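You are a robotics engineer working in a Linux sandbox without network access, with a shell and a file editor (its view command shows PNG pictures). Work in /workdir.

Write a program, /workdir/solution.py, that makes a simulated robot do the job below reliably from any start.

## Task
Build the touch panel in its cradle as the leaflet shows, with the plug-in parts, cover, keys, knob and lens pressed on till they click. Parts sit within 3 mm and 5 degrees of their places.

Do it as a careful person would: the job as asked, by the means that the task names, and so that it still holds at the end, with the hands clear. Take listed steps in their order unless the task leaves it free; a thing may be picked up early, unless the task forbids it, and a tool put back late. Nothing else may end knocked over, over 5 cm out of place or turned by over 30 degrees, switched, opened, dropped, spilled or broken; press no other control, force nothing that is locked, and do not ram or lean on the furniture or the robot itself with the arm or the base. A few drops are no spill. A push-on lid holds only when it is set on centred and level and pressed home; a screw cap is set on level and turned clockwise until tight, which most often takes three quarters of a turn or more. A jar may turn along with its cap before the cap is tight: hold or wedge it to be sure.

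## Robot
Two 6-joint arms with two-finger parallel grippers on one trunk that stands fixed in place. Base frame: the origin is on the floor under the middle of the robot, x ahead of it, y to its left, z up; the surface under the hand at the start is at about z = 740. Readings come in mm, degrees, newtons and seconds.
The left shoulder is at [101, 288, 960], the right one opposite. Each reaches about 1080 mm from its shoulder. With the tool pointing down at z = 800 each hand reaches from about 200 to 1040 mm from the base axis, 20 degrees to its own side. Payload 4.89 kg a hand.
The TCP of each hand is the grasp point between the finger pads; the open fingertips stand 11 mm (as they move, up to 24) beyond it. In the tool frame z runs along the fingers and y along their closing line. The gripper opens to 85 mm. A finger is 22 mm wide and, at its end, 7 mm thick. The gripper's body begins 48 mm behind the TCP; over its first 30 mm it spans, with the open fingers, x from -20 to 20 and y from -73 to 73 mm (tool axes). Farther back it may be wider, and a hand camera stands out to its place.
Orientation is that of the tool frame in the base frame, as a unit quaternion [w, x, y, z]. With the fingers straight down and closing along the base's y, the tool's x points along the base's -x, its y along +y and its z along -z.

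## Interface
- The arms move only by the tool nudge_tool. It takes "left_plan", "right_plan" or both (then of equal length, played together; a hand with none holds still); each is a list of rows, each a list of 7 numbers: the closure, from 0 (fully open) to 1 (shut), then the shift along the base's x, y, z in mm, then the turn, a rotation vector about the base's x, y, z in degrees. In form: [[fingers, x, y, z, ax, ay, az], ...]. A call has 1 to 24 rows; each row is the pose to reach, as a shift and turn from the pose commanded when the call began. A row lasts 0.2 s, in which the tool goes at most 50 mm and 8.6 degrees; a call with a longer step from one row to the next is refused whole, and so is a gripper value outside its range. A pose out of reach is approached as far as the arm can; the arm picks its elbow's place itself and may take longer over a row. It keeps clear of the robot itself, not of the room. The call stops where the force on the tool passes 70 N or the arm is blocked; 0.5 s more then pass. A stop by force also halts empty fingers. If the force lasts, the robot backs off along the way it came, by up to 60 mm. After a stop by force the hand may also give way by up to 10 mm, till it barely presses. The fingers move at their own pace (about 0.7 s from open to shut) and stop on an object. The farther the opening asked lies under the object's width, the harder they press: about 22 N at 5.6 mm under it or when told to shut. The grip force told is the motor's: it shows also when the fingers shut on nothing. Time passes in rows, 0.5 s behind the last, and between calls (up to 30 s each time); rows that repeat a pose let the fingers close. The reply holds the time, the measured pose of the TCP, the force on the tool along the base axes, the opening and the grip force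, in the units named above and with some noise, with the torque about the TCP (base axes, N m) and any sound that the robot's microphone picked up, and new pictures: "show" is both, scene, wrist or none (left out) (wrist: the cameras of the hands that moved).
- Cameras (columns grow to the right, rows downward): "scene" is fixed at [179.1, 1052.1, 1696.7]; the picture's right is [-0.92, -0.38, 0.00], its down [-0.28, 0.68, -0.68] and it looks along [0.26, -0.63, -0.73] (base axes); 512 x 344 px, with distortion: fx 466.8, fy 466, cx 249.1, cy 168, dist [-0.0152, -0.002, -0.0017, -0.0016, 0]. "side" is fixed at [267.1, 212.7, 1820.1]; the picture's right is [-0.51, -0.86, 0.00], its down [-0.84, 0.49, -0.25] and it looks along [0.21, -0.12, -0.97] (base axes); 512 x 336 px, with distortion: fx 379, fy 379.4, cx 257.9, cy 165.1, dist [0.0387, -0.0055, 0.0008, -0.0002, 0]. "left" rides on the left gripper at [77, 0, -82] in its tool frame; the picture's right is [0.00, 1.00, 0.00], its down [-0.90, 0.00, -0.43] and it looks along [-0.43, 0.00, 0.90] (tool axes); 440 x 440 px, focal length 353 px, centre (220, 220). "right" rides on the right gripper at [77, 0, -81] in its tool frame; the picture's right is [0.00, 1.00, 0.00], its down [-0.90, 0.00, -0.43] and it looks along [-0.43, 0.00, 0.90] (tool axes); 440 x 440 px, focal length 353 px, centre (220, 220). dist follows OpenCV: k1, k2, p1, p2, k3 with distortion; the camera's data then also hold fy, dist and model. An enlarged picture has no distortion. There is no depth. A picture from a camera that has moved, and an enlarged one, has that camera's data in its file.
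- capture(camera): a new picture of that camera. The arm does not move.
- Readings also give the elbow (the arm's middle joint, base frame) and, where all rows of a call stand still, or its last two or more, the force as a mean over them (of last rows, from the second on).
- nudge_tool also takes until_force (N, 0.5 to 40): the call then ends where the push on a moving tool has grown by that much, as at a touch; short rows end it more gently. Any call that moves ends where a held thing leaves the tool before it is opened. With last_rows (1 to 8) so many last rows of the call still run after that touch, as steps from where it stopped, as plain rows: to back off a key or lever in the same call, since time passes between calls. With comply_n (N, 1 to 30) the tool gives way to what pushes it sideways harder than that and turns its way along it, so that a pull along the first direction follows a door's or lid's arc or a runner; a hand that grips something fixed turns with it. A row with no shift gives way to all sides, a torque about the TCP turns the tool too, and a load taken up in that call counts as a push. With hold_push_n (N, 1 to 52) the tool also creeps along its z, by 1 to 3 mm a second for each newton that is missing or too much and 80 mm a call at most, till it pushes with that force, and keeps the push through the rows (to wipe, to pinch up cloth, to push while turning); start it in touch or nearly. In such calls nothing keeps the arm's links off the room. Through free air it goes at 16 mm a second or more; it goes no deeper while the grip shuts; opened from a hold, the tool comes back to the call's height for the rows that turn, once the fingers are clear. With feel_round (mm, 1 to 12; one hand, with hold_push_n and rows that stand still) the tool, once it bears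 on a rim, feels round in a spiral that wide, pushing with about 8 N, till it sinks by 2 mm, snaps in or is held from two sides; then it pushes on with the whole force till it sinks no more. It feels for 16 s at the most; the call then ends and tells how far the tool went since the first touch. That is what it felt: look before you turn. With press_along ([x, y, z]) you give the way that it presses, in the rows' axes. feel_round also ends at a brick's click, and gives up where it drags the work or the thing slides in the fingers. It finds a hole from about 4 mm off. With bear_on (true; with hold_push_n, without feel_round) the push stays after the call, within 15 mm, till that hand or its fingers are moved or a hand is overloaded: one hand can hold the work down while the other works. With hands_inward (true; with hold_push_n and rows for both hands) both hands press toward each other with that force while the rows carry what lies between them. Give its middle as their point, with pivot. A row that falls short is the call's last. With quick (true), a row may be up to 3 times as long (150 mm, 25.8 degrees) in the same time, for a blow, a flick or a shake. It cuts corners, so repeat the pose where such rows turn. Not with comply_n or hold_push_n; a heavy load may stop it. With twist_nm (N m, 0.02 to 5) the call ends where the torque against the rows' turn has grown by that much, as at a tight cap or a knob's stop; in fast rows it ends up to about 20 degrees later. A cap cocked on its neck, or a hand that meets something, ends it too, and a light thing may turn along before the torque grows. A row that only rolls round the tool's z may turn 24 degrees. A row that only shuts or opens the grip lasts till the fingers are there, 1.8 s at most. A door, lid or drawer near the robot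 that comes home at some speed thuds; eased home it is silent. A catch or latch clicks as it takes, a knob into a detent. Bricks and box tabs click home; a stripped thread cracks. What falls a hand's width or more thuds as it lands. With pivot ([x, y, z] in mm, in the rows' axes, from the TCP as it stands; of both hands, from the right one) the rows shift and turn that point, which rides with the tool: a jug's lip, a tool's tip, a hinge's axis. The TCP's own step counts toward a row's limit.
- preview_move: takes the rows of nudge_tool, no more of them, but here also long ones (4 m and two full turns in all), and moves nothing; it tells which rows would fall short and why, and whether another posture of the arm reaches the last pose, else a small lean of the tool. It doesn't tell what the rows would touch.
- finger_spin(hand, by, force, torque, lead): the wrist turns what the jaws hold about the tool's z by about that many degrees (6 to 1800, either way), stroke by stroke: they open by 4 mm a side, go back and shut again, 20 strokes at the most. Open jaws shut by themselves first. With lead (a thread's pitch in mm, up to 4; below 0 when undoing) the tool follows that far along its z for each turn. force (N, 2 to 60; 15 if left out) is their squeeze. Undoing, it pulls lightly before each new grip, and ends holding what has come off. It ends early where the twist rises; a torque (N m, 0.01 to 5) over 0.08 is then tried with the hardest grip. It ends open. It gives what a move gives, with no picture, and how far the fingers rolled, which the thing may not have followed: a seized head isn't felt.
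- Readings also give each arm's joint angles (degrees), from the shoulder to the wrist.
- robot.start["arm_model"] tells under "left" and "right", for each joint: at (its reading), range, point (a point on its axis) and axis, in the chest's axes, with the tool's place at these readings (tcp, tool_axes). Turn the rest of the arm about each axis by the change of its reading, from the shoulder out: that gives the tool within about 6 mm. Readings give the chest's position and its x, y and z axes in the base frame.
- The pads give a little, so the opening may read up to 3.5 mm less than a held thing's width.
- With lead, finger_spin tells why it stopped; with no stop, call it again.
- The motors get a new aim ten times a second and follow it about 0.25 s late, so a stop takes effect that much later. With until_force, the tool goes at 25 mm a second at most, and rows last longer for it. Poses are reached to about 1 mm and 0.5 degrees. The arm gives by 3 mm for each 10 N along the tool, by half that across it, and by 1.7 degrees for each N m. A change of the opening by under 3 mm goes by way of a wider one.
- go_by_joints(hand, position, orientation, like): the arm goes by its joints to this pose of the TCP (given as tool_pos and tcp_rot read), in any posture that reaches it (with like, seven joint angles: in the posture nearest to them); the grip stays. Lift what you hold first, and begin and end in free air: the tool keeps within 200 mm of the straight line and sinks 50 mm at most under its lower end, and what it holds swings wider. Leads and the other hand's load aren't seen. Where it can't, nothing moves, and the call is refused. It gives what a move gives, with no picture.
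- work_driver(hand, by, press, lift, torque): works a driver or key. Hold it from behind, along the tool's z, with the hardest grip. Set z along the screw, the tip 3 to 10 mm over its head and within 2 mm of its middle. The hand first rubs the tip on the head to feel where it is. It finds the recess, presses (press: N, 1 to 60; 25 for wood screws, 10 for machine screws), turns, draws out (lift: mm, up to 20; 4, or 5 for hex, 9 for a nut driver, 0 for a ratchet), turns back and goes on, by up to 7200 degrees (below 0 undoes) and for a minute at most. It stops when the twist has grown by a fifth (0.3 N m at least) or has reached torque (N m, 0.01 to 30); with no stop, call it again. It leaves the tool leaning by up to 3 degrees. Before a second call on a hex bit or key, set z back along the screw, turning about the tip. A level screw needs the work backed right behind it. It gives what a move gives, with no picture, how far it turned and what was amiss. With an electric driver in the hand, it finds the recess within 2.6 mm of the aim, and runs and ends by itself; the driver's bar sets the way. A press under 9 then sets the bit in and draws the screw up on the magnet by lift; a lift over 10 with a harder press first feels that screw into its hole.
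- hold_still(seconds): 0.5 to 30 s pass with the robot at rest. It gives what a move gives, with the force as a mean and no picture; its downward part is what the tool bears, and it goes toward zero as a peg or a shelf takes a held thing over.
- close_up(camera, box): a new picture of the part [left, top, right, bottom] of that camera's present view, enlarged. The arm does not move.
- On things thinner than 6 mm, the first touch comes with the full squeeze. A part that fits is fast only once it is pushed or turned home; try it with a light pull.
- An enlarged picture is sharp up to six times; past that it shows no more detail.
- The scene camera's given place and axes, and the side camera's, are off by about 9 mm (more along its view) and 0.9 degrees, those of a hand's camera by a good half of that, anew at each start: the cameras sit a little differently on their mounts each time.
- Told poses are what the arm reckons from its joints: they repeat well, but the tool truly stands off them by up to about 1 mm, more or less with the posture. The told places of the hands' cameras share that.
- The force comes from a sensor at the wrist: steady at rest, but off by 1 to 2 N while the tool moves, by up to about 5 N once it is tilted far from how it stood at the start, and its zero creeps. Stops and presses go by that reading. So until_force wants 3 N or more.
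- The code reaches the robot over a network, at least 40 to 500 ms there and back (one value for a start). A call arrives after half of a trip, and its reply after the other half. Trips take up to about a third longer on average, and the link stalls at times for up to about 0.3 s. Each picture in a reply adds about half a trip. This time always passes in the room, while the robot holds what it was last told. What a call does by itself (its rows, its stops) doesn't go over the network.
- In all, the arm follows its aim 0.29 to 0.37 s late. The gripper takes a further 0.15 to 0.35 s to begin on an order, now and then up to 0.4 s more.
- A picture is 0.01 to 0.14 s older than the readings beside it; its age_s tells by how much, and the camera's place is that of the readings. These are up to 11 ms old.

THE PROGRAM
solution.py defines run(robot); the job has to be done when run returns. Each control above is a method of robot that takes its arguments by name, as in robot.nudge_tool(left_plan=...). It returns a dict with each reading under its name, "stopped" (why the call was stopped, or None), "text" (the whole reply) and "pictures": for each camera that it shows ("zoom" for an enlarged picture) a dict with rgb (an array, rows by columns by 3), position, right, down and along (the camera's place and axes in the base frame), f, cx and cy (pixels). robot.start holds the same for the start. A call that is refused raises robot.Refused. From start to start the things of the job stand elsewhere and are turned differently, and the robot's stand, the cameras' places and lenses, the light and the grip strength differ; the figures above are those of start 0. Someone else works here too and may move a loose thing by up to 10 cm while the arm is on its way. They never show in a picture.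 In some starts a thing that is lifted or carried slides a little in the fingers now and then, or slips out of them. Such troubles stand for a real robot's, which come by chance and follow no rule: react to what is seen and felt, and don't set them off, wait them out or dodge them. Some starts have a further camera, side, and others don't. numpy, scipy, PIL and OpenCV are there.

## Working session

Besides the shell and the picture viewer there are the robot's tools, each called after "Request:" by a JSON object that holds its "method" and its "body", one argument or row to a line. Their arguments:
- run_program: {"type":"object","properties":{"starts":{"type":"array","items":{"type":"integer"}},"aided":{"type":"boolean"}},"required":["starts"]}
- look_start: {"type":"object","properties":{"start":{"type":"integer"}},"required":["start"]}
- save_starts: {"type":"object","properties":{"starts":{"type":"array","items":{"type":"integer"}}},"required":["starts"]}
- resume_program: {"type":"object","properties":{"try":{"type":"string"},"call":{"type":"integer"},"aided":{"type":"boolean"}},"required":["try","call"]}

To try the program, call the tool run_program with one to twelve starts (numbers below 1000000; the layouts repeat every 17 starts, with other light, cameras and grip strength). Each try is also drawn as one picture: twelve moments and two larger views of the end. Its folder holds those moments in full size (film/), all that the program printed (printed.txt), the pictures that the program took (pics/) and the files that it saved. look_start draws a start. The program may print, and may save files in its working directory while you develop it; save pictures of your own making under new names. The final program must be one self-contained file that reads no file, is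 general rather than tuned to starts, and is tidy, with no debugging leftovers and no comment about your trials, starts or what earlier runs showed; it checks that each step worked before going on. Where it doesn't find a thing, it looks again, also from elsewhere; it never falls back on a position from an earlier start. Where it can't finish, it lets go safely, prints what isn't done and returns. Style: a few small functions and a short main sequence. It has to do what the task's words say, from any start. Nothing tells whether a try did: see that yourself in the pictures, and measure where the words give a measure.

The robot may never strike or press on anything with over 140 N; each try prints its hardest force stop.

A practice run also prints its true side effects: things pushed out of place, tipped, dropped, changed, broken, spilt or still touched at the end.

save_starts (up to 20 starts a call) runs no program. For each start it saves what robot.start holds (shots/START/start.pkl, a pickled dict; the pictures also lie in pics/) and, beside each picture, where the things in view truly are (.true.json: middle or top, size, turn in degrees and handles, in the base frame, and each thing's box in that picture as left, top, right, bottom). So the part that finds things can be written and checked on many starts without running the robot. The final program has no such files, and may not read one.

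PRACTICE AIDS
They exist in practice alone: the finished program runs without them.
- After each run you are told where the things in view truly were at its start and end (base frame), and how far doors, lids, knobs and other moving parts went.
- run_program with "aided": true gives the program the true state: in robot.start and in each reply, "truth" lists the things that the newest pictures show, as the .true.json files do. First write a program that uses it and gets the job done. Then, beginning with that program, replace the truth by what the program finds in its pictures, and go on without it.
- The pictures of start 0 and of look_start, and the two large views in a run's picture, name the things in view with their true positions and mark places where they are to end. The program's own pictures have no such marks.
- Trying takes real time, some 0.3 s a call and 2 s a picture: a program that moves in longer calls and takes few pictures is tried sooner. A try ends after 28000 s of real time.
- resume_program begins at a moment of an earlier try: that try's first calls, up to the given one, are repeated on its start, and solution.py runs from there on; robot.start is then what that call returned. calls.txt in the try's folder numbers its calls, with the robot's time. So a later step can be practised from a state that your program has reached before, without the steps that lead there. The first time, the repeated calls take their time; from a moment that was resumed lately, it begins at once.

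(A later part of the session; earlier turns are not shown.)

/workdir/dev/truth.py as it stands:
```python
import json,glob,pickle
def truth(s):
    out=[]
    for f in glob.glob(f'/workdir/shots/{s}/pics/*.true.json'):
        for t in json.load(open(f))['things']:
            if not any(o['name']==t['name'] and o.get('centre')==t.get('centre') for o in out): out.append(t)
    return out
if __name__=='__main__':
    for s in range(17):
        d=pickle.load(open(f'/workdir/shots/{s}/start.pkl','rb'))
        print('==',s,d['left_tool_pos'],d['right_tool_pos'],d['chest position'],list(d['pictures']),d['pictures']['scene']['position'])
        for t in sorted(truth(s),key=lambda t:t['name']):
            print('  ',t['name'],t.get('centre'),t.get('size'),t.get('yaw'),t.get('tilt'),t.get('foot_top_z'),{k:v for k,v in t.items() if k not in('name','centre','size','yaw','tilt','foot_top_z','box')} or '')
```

View /workdir/view/side0.png

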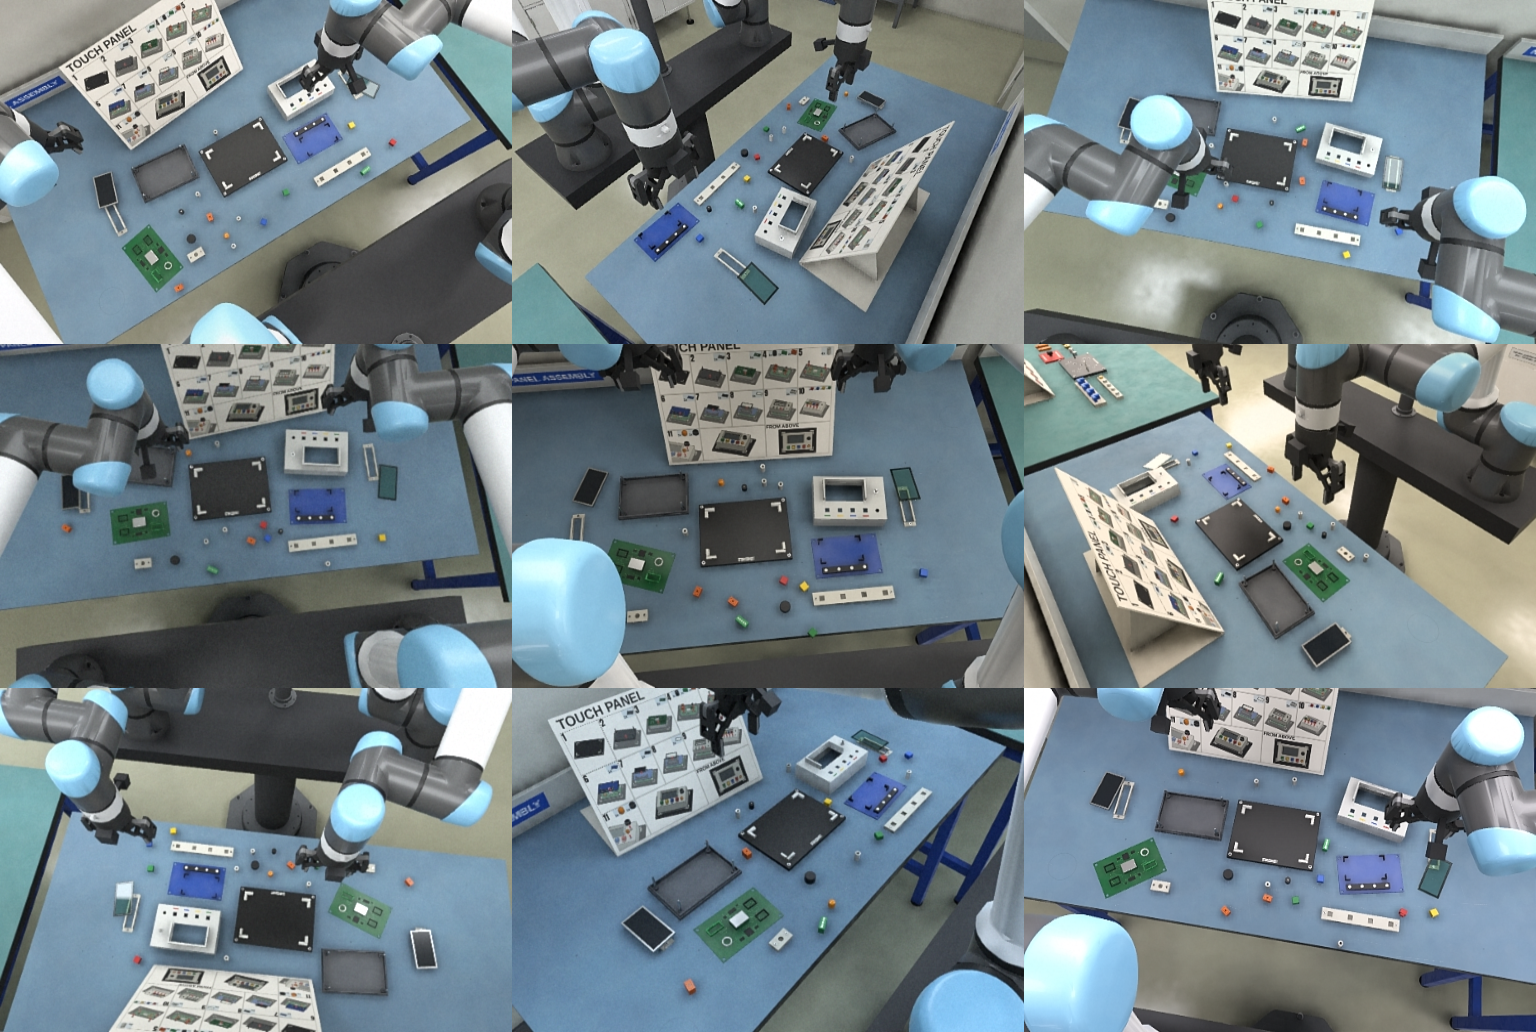

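View /workdir/view/side1.png

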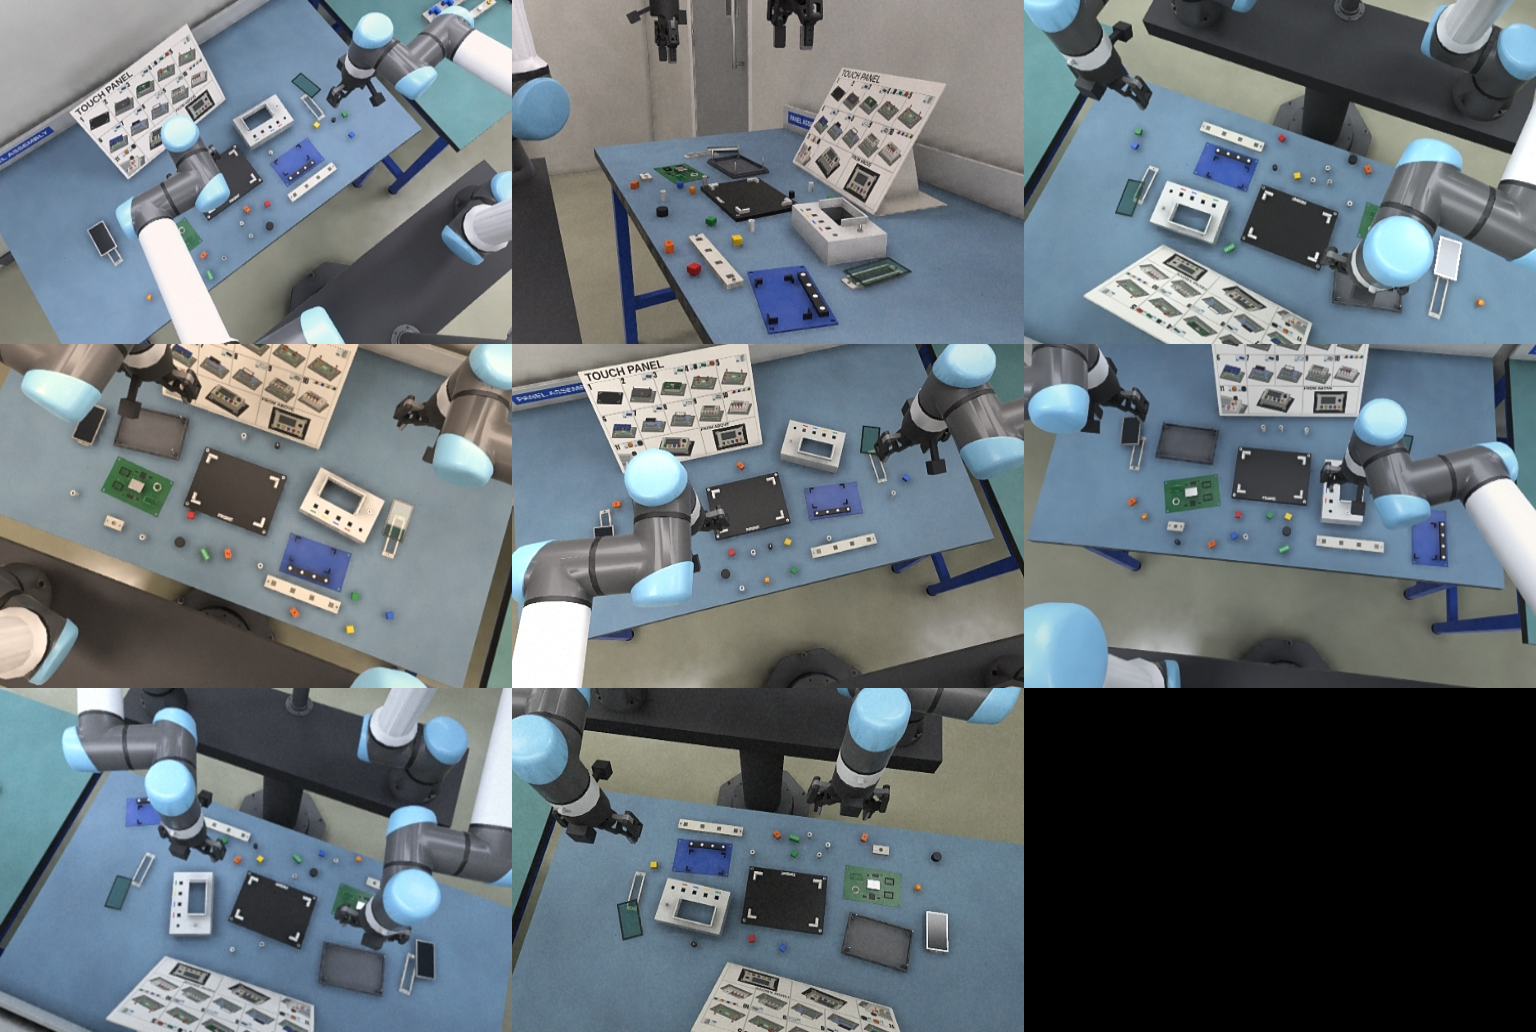

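```bash
cd /workdir && python3 dev/truth.py | tail -n +121 | awk '{printf "%s\n",$0}' | sed 's/\.0//g' | python3 -c "
import sys,re
for l in sys.stdin:
    l=l.strip()
    if l.startswith('=='): print();print(l[:6],end=' ')
    else:
        m=re.match(r'(.*?) (\[.*?\]) (\[.*?\]) (\S+) (\S+)',l)
        print(m[1][:9],m[2].replace(' ',''),m[4],m[5] if m[5]!='0' else '',end='; ')
"
```

```text
back shel [615,361,761] -93 ; buzzer [681,114,747] -33 ; circuit b [474,373,747] 84 ; cover gla [612,-308,749] -1 ; display c [476,-132,746] -87 ; display m [591,505,751] 1 ; front cov [620,-135,768] -90 ; green key [390,-6,748] -31 ; relay [443,530,748] 165 ; relay [582,236,748] -9 ; spacer [392,80,751] 139 ; spacer [683,160,751] -88 ; spacer [450,-244,751] -100 ; spacer [704,-56,751] -129 ; terminal  [344,272,748] 114 ; yellow ke [545,-18,748] -83 ; 
== 8 [ back shel [627,366,761] -89 ; buzzer [499,99,747] 75 ; circuit b [470,487,747] -54 ; cover gla [569,-254,747] -17 6; display c [551,-98,746] -78 ; display m [658,598,743] -10 ; front cov [712,-92,768] -100 ; green key [453,73,748] -162 ; relay [447,140,748] 79 ; relay [401,232,748] -128 ; spacer [370,-44,751] 108 ; spacer [741,220,751] 139 ; spacer [478,145,751] 8 ; spacer [762,123,751] 145 ; terminal  [603,18,748] 173 ; yellow ke [478,-255,748] -148 ; 
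== 9 [ back shel [672,389,761] -94 ; buzzer [560,-276,747] -176 ; circuit b [537,387,747] -88 ; cover gla [715,-280,746] 11 9; display c [518,-89,746] -91 ; display m [681,553,751] -3 ; front cov [689,-74,768] -94 ; green key [552,-318,748] 82 ; relay [453,329,748] -75 ; relay [489,139,748] -168 ; spacer [408,284,751] 148 ; spacer [412,179,751] 146 ; spacer [591,-33,751] -19 ; spacer [461,179,751] -119 ; terminal  [393,346,748] 171 ; yellow ke [579,-217,748] 103 ; 
== 10  back shel [635,434,761] -87 ; buzzer [655,164,747] 161 ; circuit b [480,459,747] -84 ; cover gla [597,-201,749] 1 ; display c [445,-184,746] 75 ; display m [670,627,748] -18 9; front cov [617,-61,768] -100 ; green key [433,102,748] 35 ; relay [345,392,748] 50 ; relay [328,34,748] 84 ; spacer [493,43,751] -125 ; spacer [506,341,751] 151 ; spacer [385,283,751] 42 ; spacer [719,182,751] -63 ; terminal  [713,87,748] 73 ; yellow ke [444,1,748] 172 ; 
== 11  back shel [626,280,761] -77 ; buzzer [427,-42,747] -73 ; circuit b [474,298,747] -89 ; cover gla [636,-371,748] 6 14; display c [469,-168,746] -89 ; display m [496,450,746] 3 3; front cov [620,-201,768] -88 ; green key [462,-433,748] 7 ; relay [346,196,748] 39 ; relay [404,459,748] 137 ; spacer [416,110,751] -55 ; spacer [383,94,751] 123 ; spacer [427,67,751] -119 ; spacer [454,177,751] 171 ; terminal  [666,-75,748] -40 ; yellow ke [429,23,748] -57 ; 
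== 12  back shel [526,301,761] -83 ; buzzer [601,-9,747] -21 ; circuit b [388,283,747] -94 ; cover gla [529,-346,749] -1 ; display c [366,-191,746] -89 ; display m [490,450,751] 0 ; front cov [511,-204,768] -98 ; green key [323,-304,748] 99 ; relay [312,14,748] -152 ; relay [239,-181,748] 57 ; spacer [318,416,751] -80 ; spacer [312,-69,751] -134 ; spacer [277,220,751] 127 ; spacer [593,77,751] 155 ; terminal  [292,65,748] -130 ; yellow ke [249,-315,748] -58 ; 
== 13  back shel [720,335,761] -90 ; buzzer [530,64,747] -142 ; circuit b [585,364,747] -96 ; cover gla [772,-303,746] -23 5; display c [618,-144,746] -96 ; display m [642,508,751] -7 8; front cov [786,-126,768] 62 ; green key [451,16,748] 43 ; relay [747,462,748] -95 ; relay [781,94,748] 31 ; spacer [436,164,751] 101 ; spacer [512,-99,751] -156 ; spacer [523,114,751] -123 ; spacer [594,-313,751] 156 ; terminal  [651,221,748] -18 ; yellow ke [530,14,748] 141 ; 
== 14  back shel [734,360,761] -92 ; buzzer [442,337,747] -177 ; circuit b [586,323,747] 104 ; cover gla [780,-270,746] -11 9; display c [528,-353,746] 1 ; display m [755,531,749] 9 6; front cov [625,-104,768] -179 ; green key [541,93,748] 63 ; relay [541,482,748] -47 ; relay [445,242,748] 126 ; spacer [806,13,751] -163 ; spacer [806,89,751] 59 ; spacer [473,152,751] 165 ; spacer [802,141,751] -129 ; terminal  [451,44,748] -60 ; yellow ke [543,42,748] 163 ; 
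== 15  back shel [633,405,761] -80 ; buzzer [403,35,747] -99 ; circuit b [465,386,747] -90 ; cover gla [677,-284,746] 6 9; display c [410,-315,746] -65 ; display m [539,581,748] 13 10; front cov [633,-67,768] 21 ; green key [423,-59,748] 140 ; relay [485,517,748] 102 ; relay [464,1,748] 159 ; spacer [707,85,751] -35 ; spacer [665,155,751] 126 ; spacer [452,176,751] -138 ; spacer [364,274,751] 143 ; terminal  [396,165,748] 64 ; yellow ke [438,63,748] 164 ; 
== 16  back shel [685,401,761] -98 ; buzzer [757,-69,747] -39 ; circuit b [539,383,747] -91 ; cover gla [717,-246,746] 23 5; display c [523,-92,746] -88 ; display m [640,550,751] 0 ; front cov [667,-84,768] -95 ; green key [481,160,748] 65 ; relay [432,105,748] 47 ; relay [406,351,748] -18 ; spacer [478,229,751] 64 ; spacer [446,250,751] -87 ; spacer [495,45,751] 159 ; spacer [423,197,751] 46 ; terminal  [435,156,748] 77 ; yellow ke [566,-218,748] -79 ; 
```

```bash
cd /workdir && cat > solution.py <<'E'
import numpy as np, json
def run(robot):
    print(json.dumps(robot.start.get('truth')))
    r=robot.close_up(camera='side',box=[55,0,255,135])
    print(r['text']); print({k:(v if k!='rgb' else v.shape) for k,v in r['pictures']['zoom'].items()})
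    print(r.keys())
    for b in ([60,10,145,70],[120,5,205,65],[170,0,255,60],[75,50,160,110],[130,45,215,105],[175,40,260,100],[90,80,175,140],[175,65,260,125]):
        r=robot.close_up(camera='side',box=b)
        print(r.get('t'))
    r=robot.close_up(camera='right',box=[100,100,250,250])
    print(r['text']); print({k:(v if k!='rgb' else v.shape) for k,v in r['pictures']['zoom'].items()})
    print(json.dumps(r.get('truth')))
    r=robot.hold_still(seconds=0.5)
    print(r)
E
```

```text
(no output)
```

Request:
{"method": "run_program", "body": {
  "starts": [13],
  "aided": true
}}

```text
start 13: the program ran to its end; ended at 3 s after 11 calls; force stops 0; side effects: none; picture: runs/002_start13/film.png
truly, at the start (base frame, mm): back shell middle [720.0, 335.0, 761.0], turned -90.0 degrees; circuit board middle [585.0, 364.0, 747.0], turned -96.0 degrees; spacer middle [436.0, 164.0, 751.0], turned 101.0 degrees; spacer middle [512.0, -99.0, 751.0], turned -156.0 degrees; spacer middle [523.0, 114.0, 751.0], turned -123.0 degrees; spacer middle [594.0, -313.0, 751.0], turned 156.0 degrees; display carrier middle [618.0, -144.0, 746.0], turned -96.0 degrees; display module middle [642.0, 508.0, 751.0], turned -7.0 degrees; cover glass middle [772.0, -303.0, 746.0], turned -23.0 degrees; relay middle [747.0, 462.0, 748.0], turned -95.0 degrees; relay middle [781.0, 94.0, 748.0], turned 31.0 degrees; terminal block middle [651.0, 221.0, 748.0], turned -18.0 degrees; buzzer middle [530.0, 64.0, 747.0], turned -142.0 degrees; front cover middle [786.0, -126.0, 768.0], turned 62.0 degrees; green key cap middle [451.0, 16.0, 748.0], turned 43.0 degrees; yellow key cap middle [530.0, 14.0, 748.0], turned 141.0 degrees
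truly, at the end (base frame, mm): back shell middle [720.0, 335.0, 761.0], turned -90.0 degrees; circuit board middle [585.0, 364.0, 747.0], turned -96.0 degrees; spacer middle [436.0, 164.0, 751.0], turned 101.0 degrees; spacer middle [512.0, -99.0, 751.0], turned -156.0 degrees; spacer middle [523.0, 114.0, 751.0], turned -123.0 degrees; spacer middle [594.0, -313.0, 751.0], turned 156.0 degrees; display carrier middle [618.0, -144.0, 746.0], turned -96.0 degrees; display module middle [642.0, 508.0, 751.0], turned -7.0 degrees; cover glass middle [772.0, -303.0, 746.0], turned -23.0 degrees; relay middle [747.0, 462.0, 748.0], turned -95.0 degrees; relay middle [781.0, 94.0, 748.0], turned 31.0 degrees; terminal block middle [651.0, 221.0, 748.0], turned -18.0 degrees; buzzer middle [530.0, 64.0, 747.0], turned -142.0 degrees; front cover middle [786.0, -126.0, 768.0], turned 62.0 degrees; green key cap middle [451.0, 16.0, 748.0], turned 43.0 degrees; yellow key cap middle [530.0, 14.0, 748.0], turned 141.0 degrees
ight_gripper_force': 0.0, 'right_joint angles': [4.5, 7.7, 0.0, 93.9, 101.6, 89.9, 4.7], 'right_elbow': [116.0, -408.9, 1380.9], 'chest position': [-0.1, -0.1, 960.0], 'chest axes': [[1.0, 0.0, 0.0], [0.0, 1.0, 0.0], [0.0, 0.0, 1.0]], 'truth': [{'name': 'back shell', 'centre': [720.0, 335.0, 761.0], 'size': [170.0, 110.0, 43.0], 'yaw': -90.0, 'tilt': 0, 'foot_top_z': [740.0, 783.0]}, {'name': 'circuit board', 'centre': [585.0, 364.0, 747.0], 'size': [156.0, 96.0, 14.0], 'yaw': -96.0, 'tilt': 0, 'foot_top_z': [740.0, 754.0]}, {'name': 'spacer', 'centre': [436.0, 164.0, 751.0], 'size': [12.0, 12.0, 22.0], 'yaw': 101.0, 'tilt': 0, 'foot_top_z': [740.0, 762.0]}, {'name': 'spacer', 'centre': [512.0, -99.0, 751.0], 'size': [12.0, 12.0, 22.0], 'yaw': -156.0, 'tilt':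 0, 'foot_top_z': [740.0, 762.0]}, {'name': 'spacer', 'centre': [523.0, 114.0, 751.0], 'size': [12.0, 12.0, 22.0], 'yaw': -123.0, 'tilt': 0, 'foot_top_z': [740.0, 762.0]}, {'name': 'spacer', 'centre': [594.0, -313.0, 751.0], 'size': [12.0, 12.0, 22.0], 'yaw': 156.0, 'tilt': 0, 'foot_top_z': [740.0, 762.0]}, {'name': 'display carrier', 'centre': [618.0, -144.0, 746.0], 'size': [156.0, 96.0, 12.0], 'yaw': -96.0, 'tilt': 0, 'foot_top_z': [740.0, 752.0]}, {'name': 'display module', 'centre': [642.0, 508.0, 751.0], 'size': [96.0, 54.0, 7.0], 'yaw': -7.0, 'tilt': 8, 'foot_top_z': [740.0, 762.0]}, {'name': 'cover glass', 'centre': [772.0, -303.0, 746.0], 'size': [96.0, 54.0, 3.0], 'yaw': -23.0, 'tilt': 5, 'foot_top_z': [740.0, 752.0]}, {'name': 'relay', 'centre': [747.0, 462.0, 748.0], 'size': [20.0, 13.0, 16.0], 'yaw': -95.0, 'tilt': 0, 'foot_top_z': [740.0, 756.0]}, {'name': 'relay', 'centre': [781.0, 94.0, 748.0], 'size': [20.0, 13.0, 16.0], 'yaw': 31.0, 'tilt': 0, 'foot_top_z': [740.0, 756.0]}, {'name': 'terminal block', 'centre': [651.0, 221.0, 748.0], 'size': [28.0, 12.0, 17.0], 'yaw': -18.0, 'tilt': 0, 'foot_top_z': [740.0, 757.0]}, {'name': 'buzzer', 'centre': [530.0, 64.0, 747.0], 'size': [14.0, 14.0, 15.0], 'yaw': -142.0, 'tilt': 0, 'foot_top_z': [740.0, 755.0]}, {'name': 'front cover', 'centre': [786.0, -126.0, 768.0], 'size': [170.0, 110.0, 56.0], 'yaw': 62.0, 'tilt': 0, 'foot_top_z': [740.0, 796.0]}, {'name': 'green key cap', 'centre': [451.0, 16.0, 748.0], 'size': [16.0, 16.0, 16.0], 'yaw': 43.0, 'tilt': 0, 'foot_top_z': [740.0, 756.0]}, {'name': 'yellow key cap', 'centre': [530.0, 14.0, 748.0], 'size': [16.0, 16.0, 16.0], 'yaw': 141.0, 'tilt': 0, 'foot_top_z': [740.0, 756.0]}], 'pictures': {}}
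```

```bash
cd /workdir && ls -R runs | head -70; cut -c1-900 runs/002_start13/printed.txt; cat runs/002_start13/calls.txt
```

```text
runs:
002_start13

runs/002_start13:
calls.txt
film
film.png
pics
printed.txt
solution.py

runs/002_start13/film:
00_0s.png
01_0s.png
02_0s.png
03_0s.png
04_0s.png
05_0s.png
06_3s.png
07_3s.png
08_3s.png
09_3s.png
10_3s.png
11_3s.png

runs/002_start13/pics:
000_left.json
000_left.png
000_right.json
000_right.png
000_scene.json
000_scene.png
000_side.json
000_side.png
001_zoom.json
001_zoom.png
002_zoom.json
002_zoom.png
003_zoom.json
003_zoom.png
004_zoom.json
004_zoom.png
005_zoom.json
005_zoom.png
006_zoom.json
006_zoom.png
007_zoom.json
007_zoom.png
008_zoom.json
008_zoom.png
009_zoom.json
009_zoom.png
010_zoom.json
010_zoom.png
[{"name": "back shell", "centre": [720.0, 335.0, 761.0], "size": [170.0, 110.0, 43.0], "yaw": -90.0, "tilt": 0, "foot_top_z": [740.0, 783.0]}, {"name": "circuit board", "centre": [585.0, 364.0, 747.0], "size": [156.0, 96.0, 14.0], "yaw": -96.0, "tilt": 0, "foot_top_z": [740.0, 754.0]}, {"name": "spacer", "centre": [436.0, 164.0, 751.0], "size": [12.0, 12.0, 22.0], "yaw": 101.0, "tilt": 0, "foot_top_z": [740.0, 762.0]}, {"name": "spacer", "centre": [512.0, -99.0, 751.0], "size": [12.0, 12.0, 22.0], "yaw": -156.0, "tilt": 0, "foot_top_z": [740.0, 762.0]}, {"name": "spacer", "centre": [523.0, 114.0, 751.0], "size": [12.0, 12.0, 22.0], "yaw": -123.0, "tilt": 0, "foot_top_z": [740.0, 762.0]}, {"name": "spacer", "centre": [594.0, -313.0, 751.0], "size": [12.0, 12.0, 22.0], "yaw": 156.0, "tilt": 0, "foot_top_z": [740.0, 762.0]}, {"name": "display carrier", "centre": [618.0, -144.0, 746.0], "siz
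2.48 times; it has an f, cx and cy of its own
{'position': array([ 279. ,  118.5, 1838.1]), 'right': array([-0.2243, -0.9745,  0.    ]), 'down': array([-0.9282,  0.2136, -0.3047]), 'along': array([ 0.2969, -0.0683, -0.9525]), 'f': 997.2, 'cx': 508.6, 'cy': 406.7, 'age_s': 0.089, 'rgb': (333, 512, 3)}
dict_keys(['stopped', 'text', '2.48 times; it has an f, cx and cy of its own', 'truth', 'pictures'])
None
None
None
None
None
None
None
None
2.93 times; it has an f, cx and cy of its own
{'position': array([ 512.5, -243.9, 1141.6]), 'right': array([0.0042, 1.    , 0.0033]), 'down': array([ 0.9035, -0.0052,  0.4286]), 'along': array([ 0.4286,  0.0013, -0.9035]), 'f': 1034.5, 'cx': 352.0, 'cy': 352.0, 'age_s': 0.014, 'rgb': (440, 440, 3)}
[{"name": "back shell", "centre": [720.0, 335.0, 761.0], "size": [170.0, 110.0, 43.0], "yaw": -90.0, "tilt": 0, "foot_top_z": [740.0, 783.0]}, {"name": "circuit board", "centre": [585.0, 364.0, 747.0], "size": [156.0, 96.0, 14.0], "yaw": -96.0, "tilt": 0, "foot_top_z": [740.0, 754.0]}, {"name": "spacer", "centre": [436.0, 164.0, 751.0], "size": [12.0, 12.0, 22.0], "yaw": 101.0, "tilt": 0, "foot_top_z": [740.0, 762.0]}, {"name": "spacer", "centre": [512.0, -99.0, 751.0], "size": [12.0, 12.0, 22.0], "yaw": -156.0, "tilt": 0, "foot_top_z": [740.0, 762.0]}, {"name": "spacer", "centre": [523.0, 114.0, 751.0], "size": [12.0, 12.0, 22.0], "yaw": -123.0, "tilt": 0, "foot_top_z": [740.0, 762.0]}, {"name": "spacer", "centre": [594.0, -313.0, 751.0], "size": [12.0, 12.0, 22.0], "yaw": 156.0, "tilt": 0, "foot_top_z": [740.0, 762.0]}, {"name": "display carrier", "centre": [618.0, -144.0, 746.0], "siz
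{'stopped': None, 'text': 't: 3.4\nleft_tool_pos: [515.2, 220.8, 1072.4]\nleft_tcp_rot: [0.0, 0.0, 1.0, 0.0]\nleft_force: [0.0, 0.1, -0.5]\nleft_mean force: [0.18, 0.29, -0.03]\nleft_torque: [-0.02, 0.0, -0.02]\nleft_grip_width: 85.2\nleft_gripper_force: 0.0\nleft_joint angles: [8.0, -1.0, 0.0, 101.3, 100.3, 90.0, 8.0]\nleft_elbow: [52.0, 414.0, 1384.9]\nright_tool_pos: [588.7, -244.0, 1060.5]\nright_tcp_rot: [0.0, 0.002, 1.0, 0.001]\nright_force: [-0.3, 0.5, 0.1]\nright_mean force: [-0.24, 0.38, 0.08]\nright_torque: [-0.07, -0.04, -0.01]\nright_grip_width: 85.2\nright_gripper_force: 0.0\nright_joint angles: [4.5, 7.7, 0.0, 93.9, 101.6, 89.9, 4.7]\nright_elbow: [116.0, -408.9, 1380.9]\nchest position: [-0.1, -0.1, 960.0]\nchest axes: [[1.0, 0.0, 0.0], [0.0, 1.0, 0.0], [0.0, 0.0, 1.0]]', 't': 3.4, 'left_tool_pos': [515.2, 220.8, 1072.4], 'left_tcp_rot': [0.0, 0.0, 1.0, 0.0], 'left_force':
1 0.1 s close_up
2 0.3 s close_up
3 0.6 s close_up
4 0.8 s close_up
5 1.0 s close_up
6 1.2 s close_up
7 1.5 s close_up
8 1.7 s close_up
9 1.9 s close_up
10 2.1 s close_up
11 3.4 s hold_still
```

View /workdir/runs/002_start13/pics/001_zoom.png

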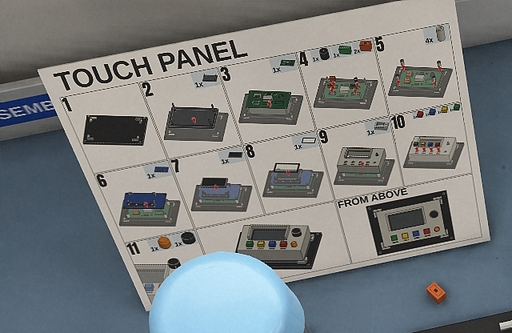

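View /workdir/runs/002_start13/film.png

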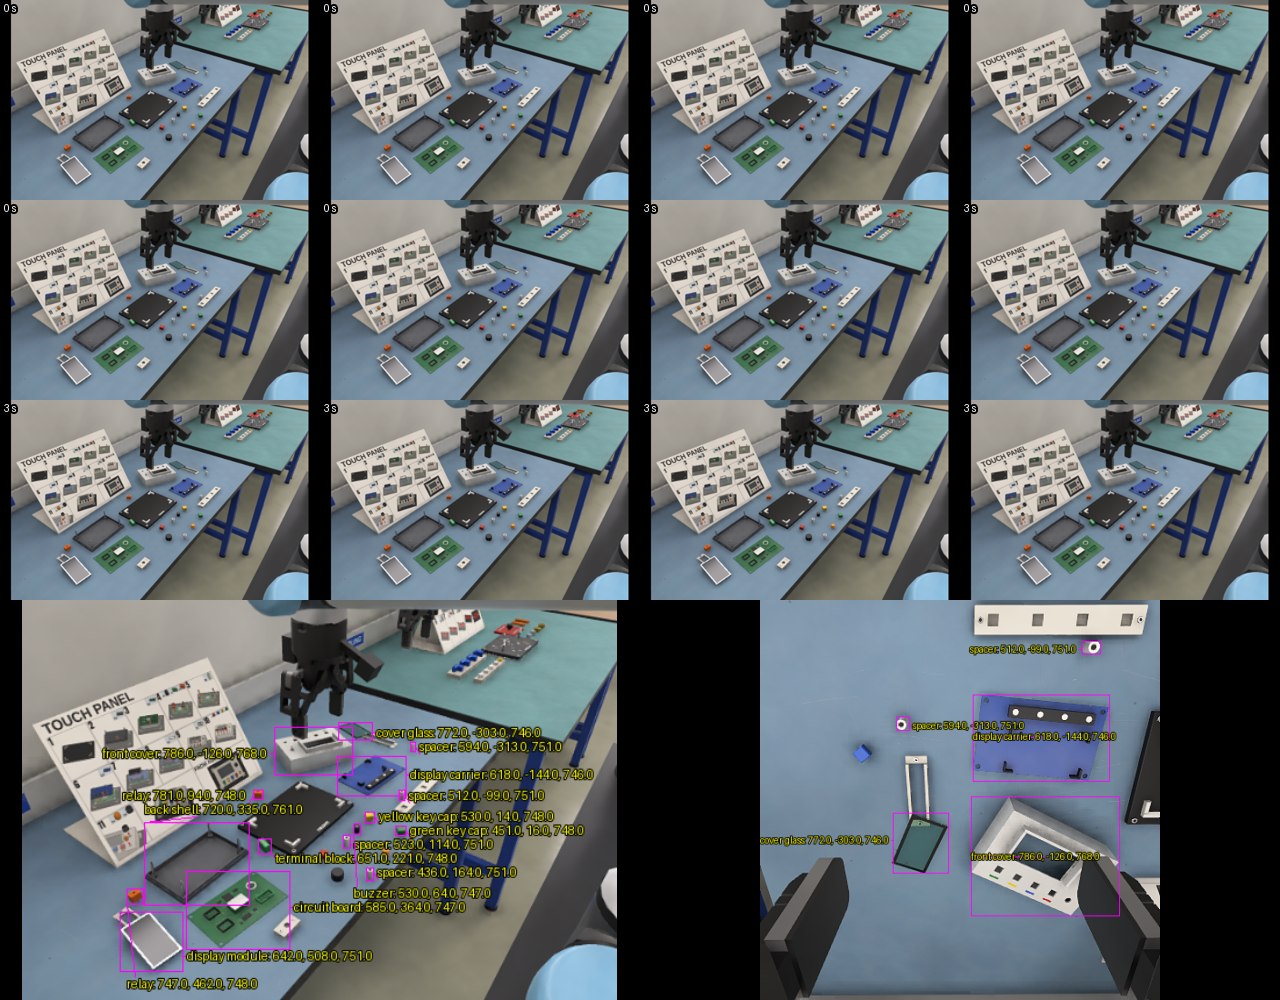

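```bash
cd /workdir && cat > dev/cam.py <<'E'
import json,numpy as np,cv2
def load(path):
    path=path.replace('.png','').replace('.json','')
    c=json.load(open(path+'.json'))
    c={k:(np.array(v,float) if isinstance(v,list) else v) for k,v in c.items()}
    c['rgb']=cv2.imread(path+'.png')[...,::-1].copy()
    return c
def ray(c,u,v):
    d=c['along']+c['right']*(u-c['cx'])/c['f']+c['down']*(v-c['cy'])/c.get('fy',c['f'])
    return d/np.linalg.norm(d)
def onz(c,u,v,z):
    d=ray(c,u,v); return c['position']+d*(z-c['position'][2])/d[2]
def proj(c,P):
    d=np.asarray(P,float)-c['position']; z=d@c['along']
    return np.stack([c['cx']+c['f']*(d@c['right'])/z,c['cy']+c.get('fy',c['f'])*(d@c['down'])/z],-1)
def sheet(ims,cols,path,labels=None):
    ims=[i.copy() for i in ims]
    h=max(i.shape[0] for i in ims); w=max(i.shape[1] for i in ims)
    out=[]
    for k,i in enumerate(ims):
        o=np.zeros((h,w,3),np.uint8); o[:i.shape[0],:i.shape[1]]=i if i.ndim==3 else i[...,None]
        if labels: cv2.putText(o,str(labels[k]),(3,14),0,0.5,(255,255,0),1,cv2.LINE_AA)
        out.append(o)
    while len(out)%cols: out.append(np.zeros((h,w,3),np.uint8))
    cv2.imwrite(path,np.vstack([np.hstack(out[r:r+cols]) for r in range(0,len(out),cols)])[...,::-1])
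E
cat > dev/sheet.py <<'E'
import sys,glob
sys.path.insert(0,'/workdir/dev')
from cam import *
run=glob.glob('/workdir/runs/'+sys.argv[1]+'*')[0]; cols=int(sys.argv[2]); ids=[]
for a in sys.argv[3:]:
    if '-' in a: lo,hi=a.split('-'); ids+=range(int(lo),int(hi)+1)
    else: ids.append(int(a))
fs=[f for i in ids for f in sorted(glob.glob(f'{run}/pics/{i:03d}_*.png'))]
sheet([cv2.imread(f)[...,::-1] for f in fs],cols,'/workdir/view/s.png',[f.split('/')[-1][:-4] for f in fs])
E
cd dev; python3 -c "
from cam import *
c=load('../runs/002_start13/pics/001_zoom')
a=onz(c,489,241,742);b=onz(c,148,310,742);print(a,b,np.linalg.norm(a-b))
for z in (900,950,1000,1050): print(onz(c,37,69,z))
c=load('../runs/002_start13/pics/000_side')
for uv in [(193,139),(270,128),(279,182),(203,194),(330,200),(214,226),(219,204),(255,231),(394,131)]: print(onz(c,*uv,745))
"
```

```text
[832.65100529  15.63268973 742.        ] [834.81960102 431.28840994 742.        ] 415.6613772645695
[1071.29679138  472.2057013   900.        ]
[1029.06798894  453.35346266  950.        ]
[ 986.8391865   434.50122403 1000.        ]
[ 944.61038406  415.64898539 1050.        ]
[739.90666402 206.55352183 745.        ]
[723.26432557 -20.22007117 745.        ]
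[557.74868308  -6.59398009 745.        ]
[571.6649801  208.34663987 745.        ]
[ 475.75023771 -132.20262381  745.        ]
[477.07070984 195.57444132 745.        ]
[533.80204049 170.39578574 745.        ]
[438.80848847  89.82021886 745.        ]
[ 632.42352017 -372.48637391  745.        ]
```

```bash
cd /workdir && cat > dev/lib0.py <<'E'
import numpy as np, json, pickle
from scipy.spatial.transform import Rotation as Rot
DOWN=np.diag([-1.,1.,-1.])
CAM_P=np.array([77.,0,-82]); CAM_A=np.array([-0.4305,0,0.9026])
def rz(d): return Rot.from_euler('z',d,degrees=True).as_matrix()
def ry(d): return Rot.from_euler('y',d,degrees=True).as_matrix()
def rx(d): return Rot.from_euler('x',d,degrees=True).as_matrix()
class Hand:
    def __init__(s,robot,name):
        s.robot=robot;s.name=name;s.take(robot.start);s.cp=s.p.copy();s.cR=s.R.copy();s.g=0.
    def take(s,r):
        s.r=r
        s.p=np.array(r[s.name+'_tool_pos']);w,x,y,z=r[s.name+'_tcp_rot'];s.R=Rot.from_quat([x,y,z,w]).as_matrix()
        s.F=np.array(r[s.name+'_force']);s.w=r[s.name+'_grip_width']
    def go(s,p=None,R=None,g=None,step=45,hold=0,**kw):
        p=s.cp if p is None else np.array(p,float);R=s.cR if R is None else R
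        if g is not None: s.g=g
        rv=Rot.from_matrix(R@s.cR.T).as_rotvec(degrees=True);d=p-s.cp
        n=max(1,int(np.ceil(max(np.linalg.norm(d)/step,np.linalg.norm(rv)/8.3))))
        done=0
        while done<n:
            m=min(24-hold,n-done)
            rows=[[s.g,*(d*k/n),*(rv*k/n)] for k in range(1,m+1)]
            done+=m
            if done==n: rows+=[rows[-1]]*hold
            r=s.robot.nudge_tool(**{s.name+'_plan':[[float(x) for x in q] for q in rows]},**kw)
            s.take(r)
            if r['stopped']:
                print('STOP',r['stopped']); s.cp=s.p.copy(); s.cR=s.R.copy(); return r
        s.cp=p.copy();s.cR=R.copy()
        return r
    def view(s,target,dist,yaw,pitch):
        R=rz(yaw)@ry(25.5-pitch)@DOWN
        p=np.array(target,float)-R@CAM_A*dist-R@CAM_P
        r=s.go(p,R,hold=1)
        print('view',s.name,np.round(p),'err',np.round(s.p-p,1),np.round(Rot.from_matrix(s.R@R.T).as_rotvec(degrees=True),2),r[s.name+'_joint angles'],r['t'])
    def zoom(s,u=220,v=220,half=220):
        return s.robot.close_up(camera=s.name,box=[int(u-half),int(v-half),int(u+half),int(v+half)])['pictures']['zoom']
    def cap(s):
        return s.robot.capture(camera=s.name)['pictures'][s.name]
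    def px(s,P):
        q=s.R.T@(np.array(P,float)-s.p)-CAM_P; z=q@CAM_A
        return 220+353*q[1]/z,220+353*(q@np.array([-0.9026,0,-0.4305]))/z,z
    def zoom_at(s,P,rad):
        u,v,z=s.px(P);h=min(220,max(30,353*rad/z))
        return s.zoom(np.clip(u,h,440-h),np.clip(v,h,440-h),h)
E
cat dev/lib0.py > solution.py; cat >> solution.py <<'E'
def run(robot):
    L=Hand(robot,'left');R=Hand(robot,'right')
    o=np.array([834,431,742.]);ex=np.array([-2,-416.,0]);ey=np.array([153,0,258.])
    L.view(o+ex*.5+ey*.85,480,0,60)
    L.cap()
    for j in (.74,.46,.17):
        for i in range(5):
            L.zoom_at(o+ex*(.115+.193*i)+ey*j,55)
    L.zoom_at(o+ex*.78+ey*.16,70)
    L.zoom_at(o+ex*.4+ey*.16,70)
    print(L.r['text'])
E
```

```text
(no output)
```

Request:
{"method": "run_program", "body": {
  "starts": [13]
}}

```text
start 13: the program ran to its end; ended at 6 s after 19 calls; force stops 0; side effects: none; picture: runs/003_start13/film.png
truly, at the start (base frame, mm): back shell middle [720.0, 335.0, 761.0], turned -90.0 degrees; circuit board middle [585.0, 364.0, 747.0], turned -96.0 degrees; spacer middle [436.0, 164.0, 751.0], turned 101.0 degrees; spacer middle [512.0, -99.0, 751.0], turned -156.0 degrees; spacer middle [523.0, 114.0, 751.0], turned -123.0 degrees; spacer middle [594.0, -313.0, 751.0], turned 156.0 degrees; display carrier middle [618.0, -144.0, 746.0], turned -96.0 degrees; display module middle [642.0, 508.0, 751.0], turned -7.0 degrees; cover glass middle [772.0, -303.0, 746.0], turned -23.0 degrees; relay middle [747.0, 462.0, 748.0], turned -95.0 degrees; relay middle [781.0, 94.0, 748.0], turned 31.0 degrees; terminal block middle [651.0, 221.0, 748.0], turned -18.0 degrees; buzzer middle [530.0, 64.0, 747.0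], turned -142.0 degrees; front cover middle [786.0, -126.0, 768.0], turned 62.0 degrees; green key cap middle [451.0, 16.0, 748.0], turned 43.0 degrees; yellow key cap middle [530.0, 14.0, 748.0], turned 141.0 degrees
truly, at the end (base frame, mm): back shell middle [720.0, 335.0, 761.0], turned -90.0 degrees; circuit board middle [585.0, 364.0, 747.0], turned -96.0 degrees; spacer middle [436.0, 164.0, 751.0], turned 101.0 degrees; spacer middle [512.0, -99.0, 751.0], turned -156.0 degrees; spacer middle [523.0, 114.0, 751.0], turned -123.0 degrees; spacer middle [594.0, -313.0, 751.0], turned 156.0 degrees; display carrier middle [618.0, -144.0, 746.0], turned -96.0 degrees; display module middle [642.0, 508.0, 751.0], turned -7.0 degrees; cover glass middle [772.0, -303.0, 746.0], turned -23.0 degrees; relay middle [747.0, 462.0, 748.0], turned -95.0 degrees; relay middle [781.0, 94.0, 748.0], turned 31.0 degrees; terminal block middle [651.0, 221.0, 748.0], turned -18.0 degrees; buzzer middle [530.0, 64.0, 747.0], turned -142.0 degrees; front cover middle [786.0, -126.0, 768.0], turned 62.0 degrees; green key cap middle [451.0, 16.0, 748.0], turned 43.0 degrees; yellow key cap middle [530.0, 14.0, 748.0], turned 141.0 degrees
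view left [ 657.  223. 1177.] err [-0.1  0.  -0.2] [ 0.14  0.06 -0.08] [7.7, 1.8, 0.0, 97.7, 133.5, 94.3, 6.2] 2.0
t: 2.0
left_tool_pos: [657.2, 223.0, 1177.1]
left_tcp_rot: [0.296, 0.001, 0.955, 0.001]
left_force: [-1.4, 1.3, -0.3]
left_torque: [-0.13, -0.17, -0.09]
left_grip_width: 85.2
left_gripper_force: 0.2
left_joint angles: [7.7, 1.8, 0.0, 97.7, 133.5, 94.3, 6.2]
left_elbow: [71.9, 411.0, 1385.1]
right_tool_pos: [588.7, -244.0, 1060.6]
right_tcp_rot: [0.0, 0.002, 1.0, 0.001]
right_force: [-0.1, 0.3, 0.4]
right_torque: [-0.04, -0.01, 0.0]
right_grip_width: 85.2
right_gripper_force: 0.1
right_joint angles: [4.5, 7.7, 0.0, 93.9, 101.6, 89.9, 4.7]
right_elbow: [116.0, -408.9, 1380.9]
left joints allow a turn about the tool's z of: [180.0, -160.0]
chest position: [-0.1, -0.1, 960.0]
chest axes: [[1.0, 0.0, 0.0], [0.0, 1.0, 0.0], [0.0, 0.0, 1.0]]
```

```bash
cd /workdir && ls runs/003*/pics | tr '\n' ' '; cd dev; python3 -c "
from cam import *
import glob
fs=sorted(glob.glob('../runs/003*/pics/*zoom.png'))
ims=[cv2.imread(f)[::-1,::-1,::-1] for f in fs]
sheet(ims[:6],3,'../view/a.png');sheet(ims[6:11]+ims[15:17]+[cv2.imread(sorted(glob.glob('../runs/003*/pics/*left.png'))[-1])[::-1,::-1,::-1]],4,'../view/b.png')"
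```

```text
000_left.json 000_left.png 000_right.json 000_right.png 000_scene.json 000_scene.png 000_side.json 000_side.png 002_left.json 002_left.png 003_zoom.json 003_zoom.png 004_zoom.json 004_zoom.png 005_zoom.json 005_zoom.png 006_zoom.json 006_zoom.png 007_zoom.json 007_zoom.png 008_zoom.json 008_zoom.png 009_zoom.json 009_zoom.png 010_zoom.json 010_zoom.png 011_zoom.json 011_zoom.png 012_zoom.json 012_zoom.png 013_zoom.json 013_zoom.png 014_zoom.json 014_zoom.png 015_zoom.json 015_zoom.png 017_zoom.json 017_zoom.png 018_zoom.json 018_zoom.png 019_zoom.json 019_zoom.png 020_zoom.json 020_zoom.png 
```

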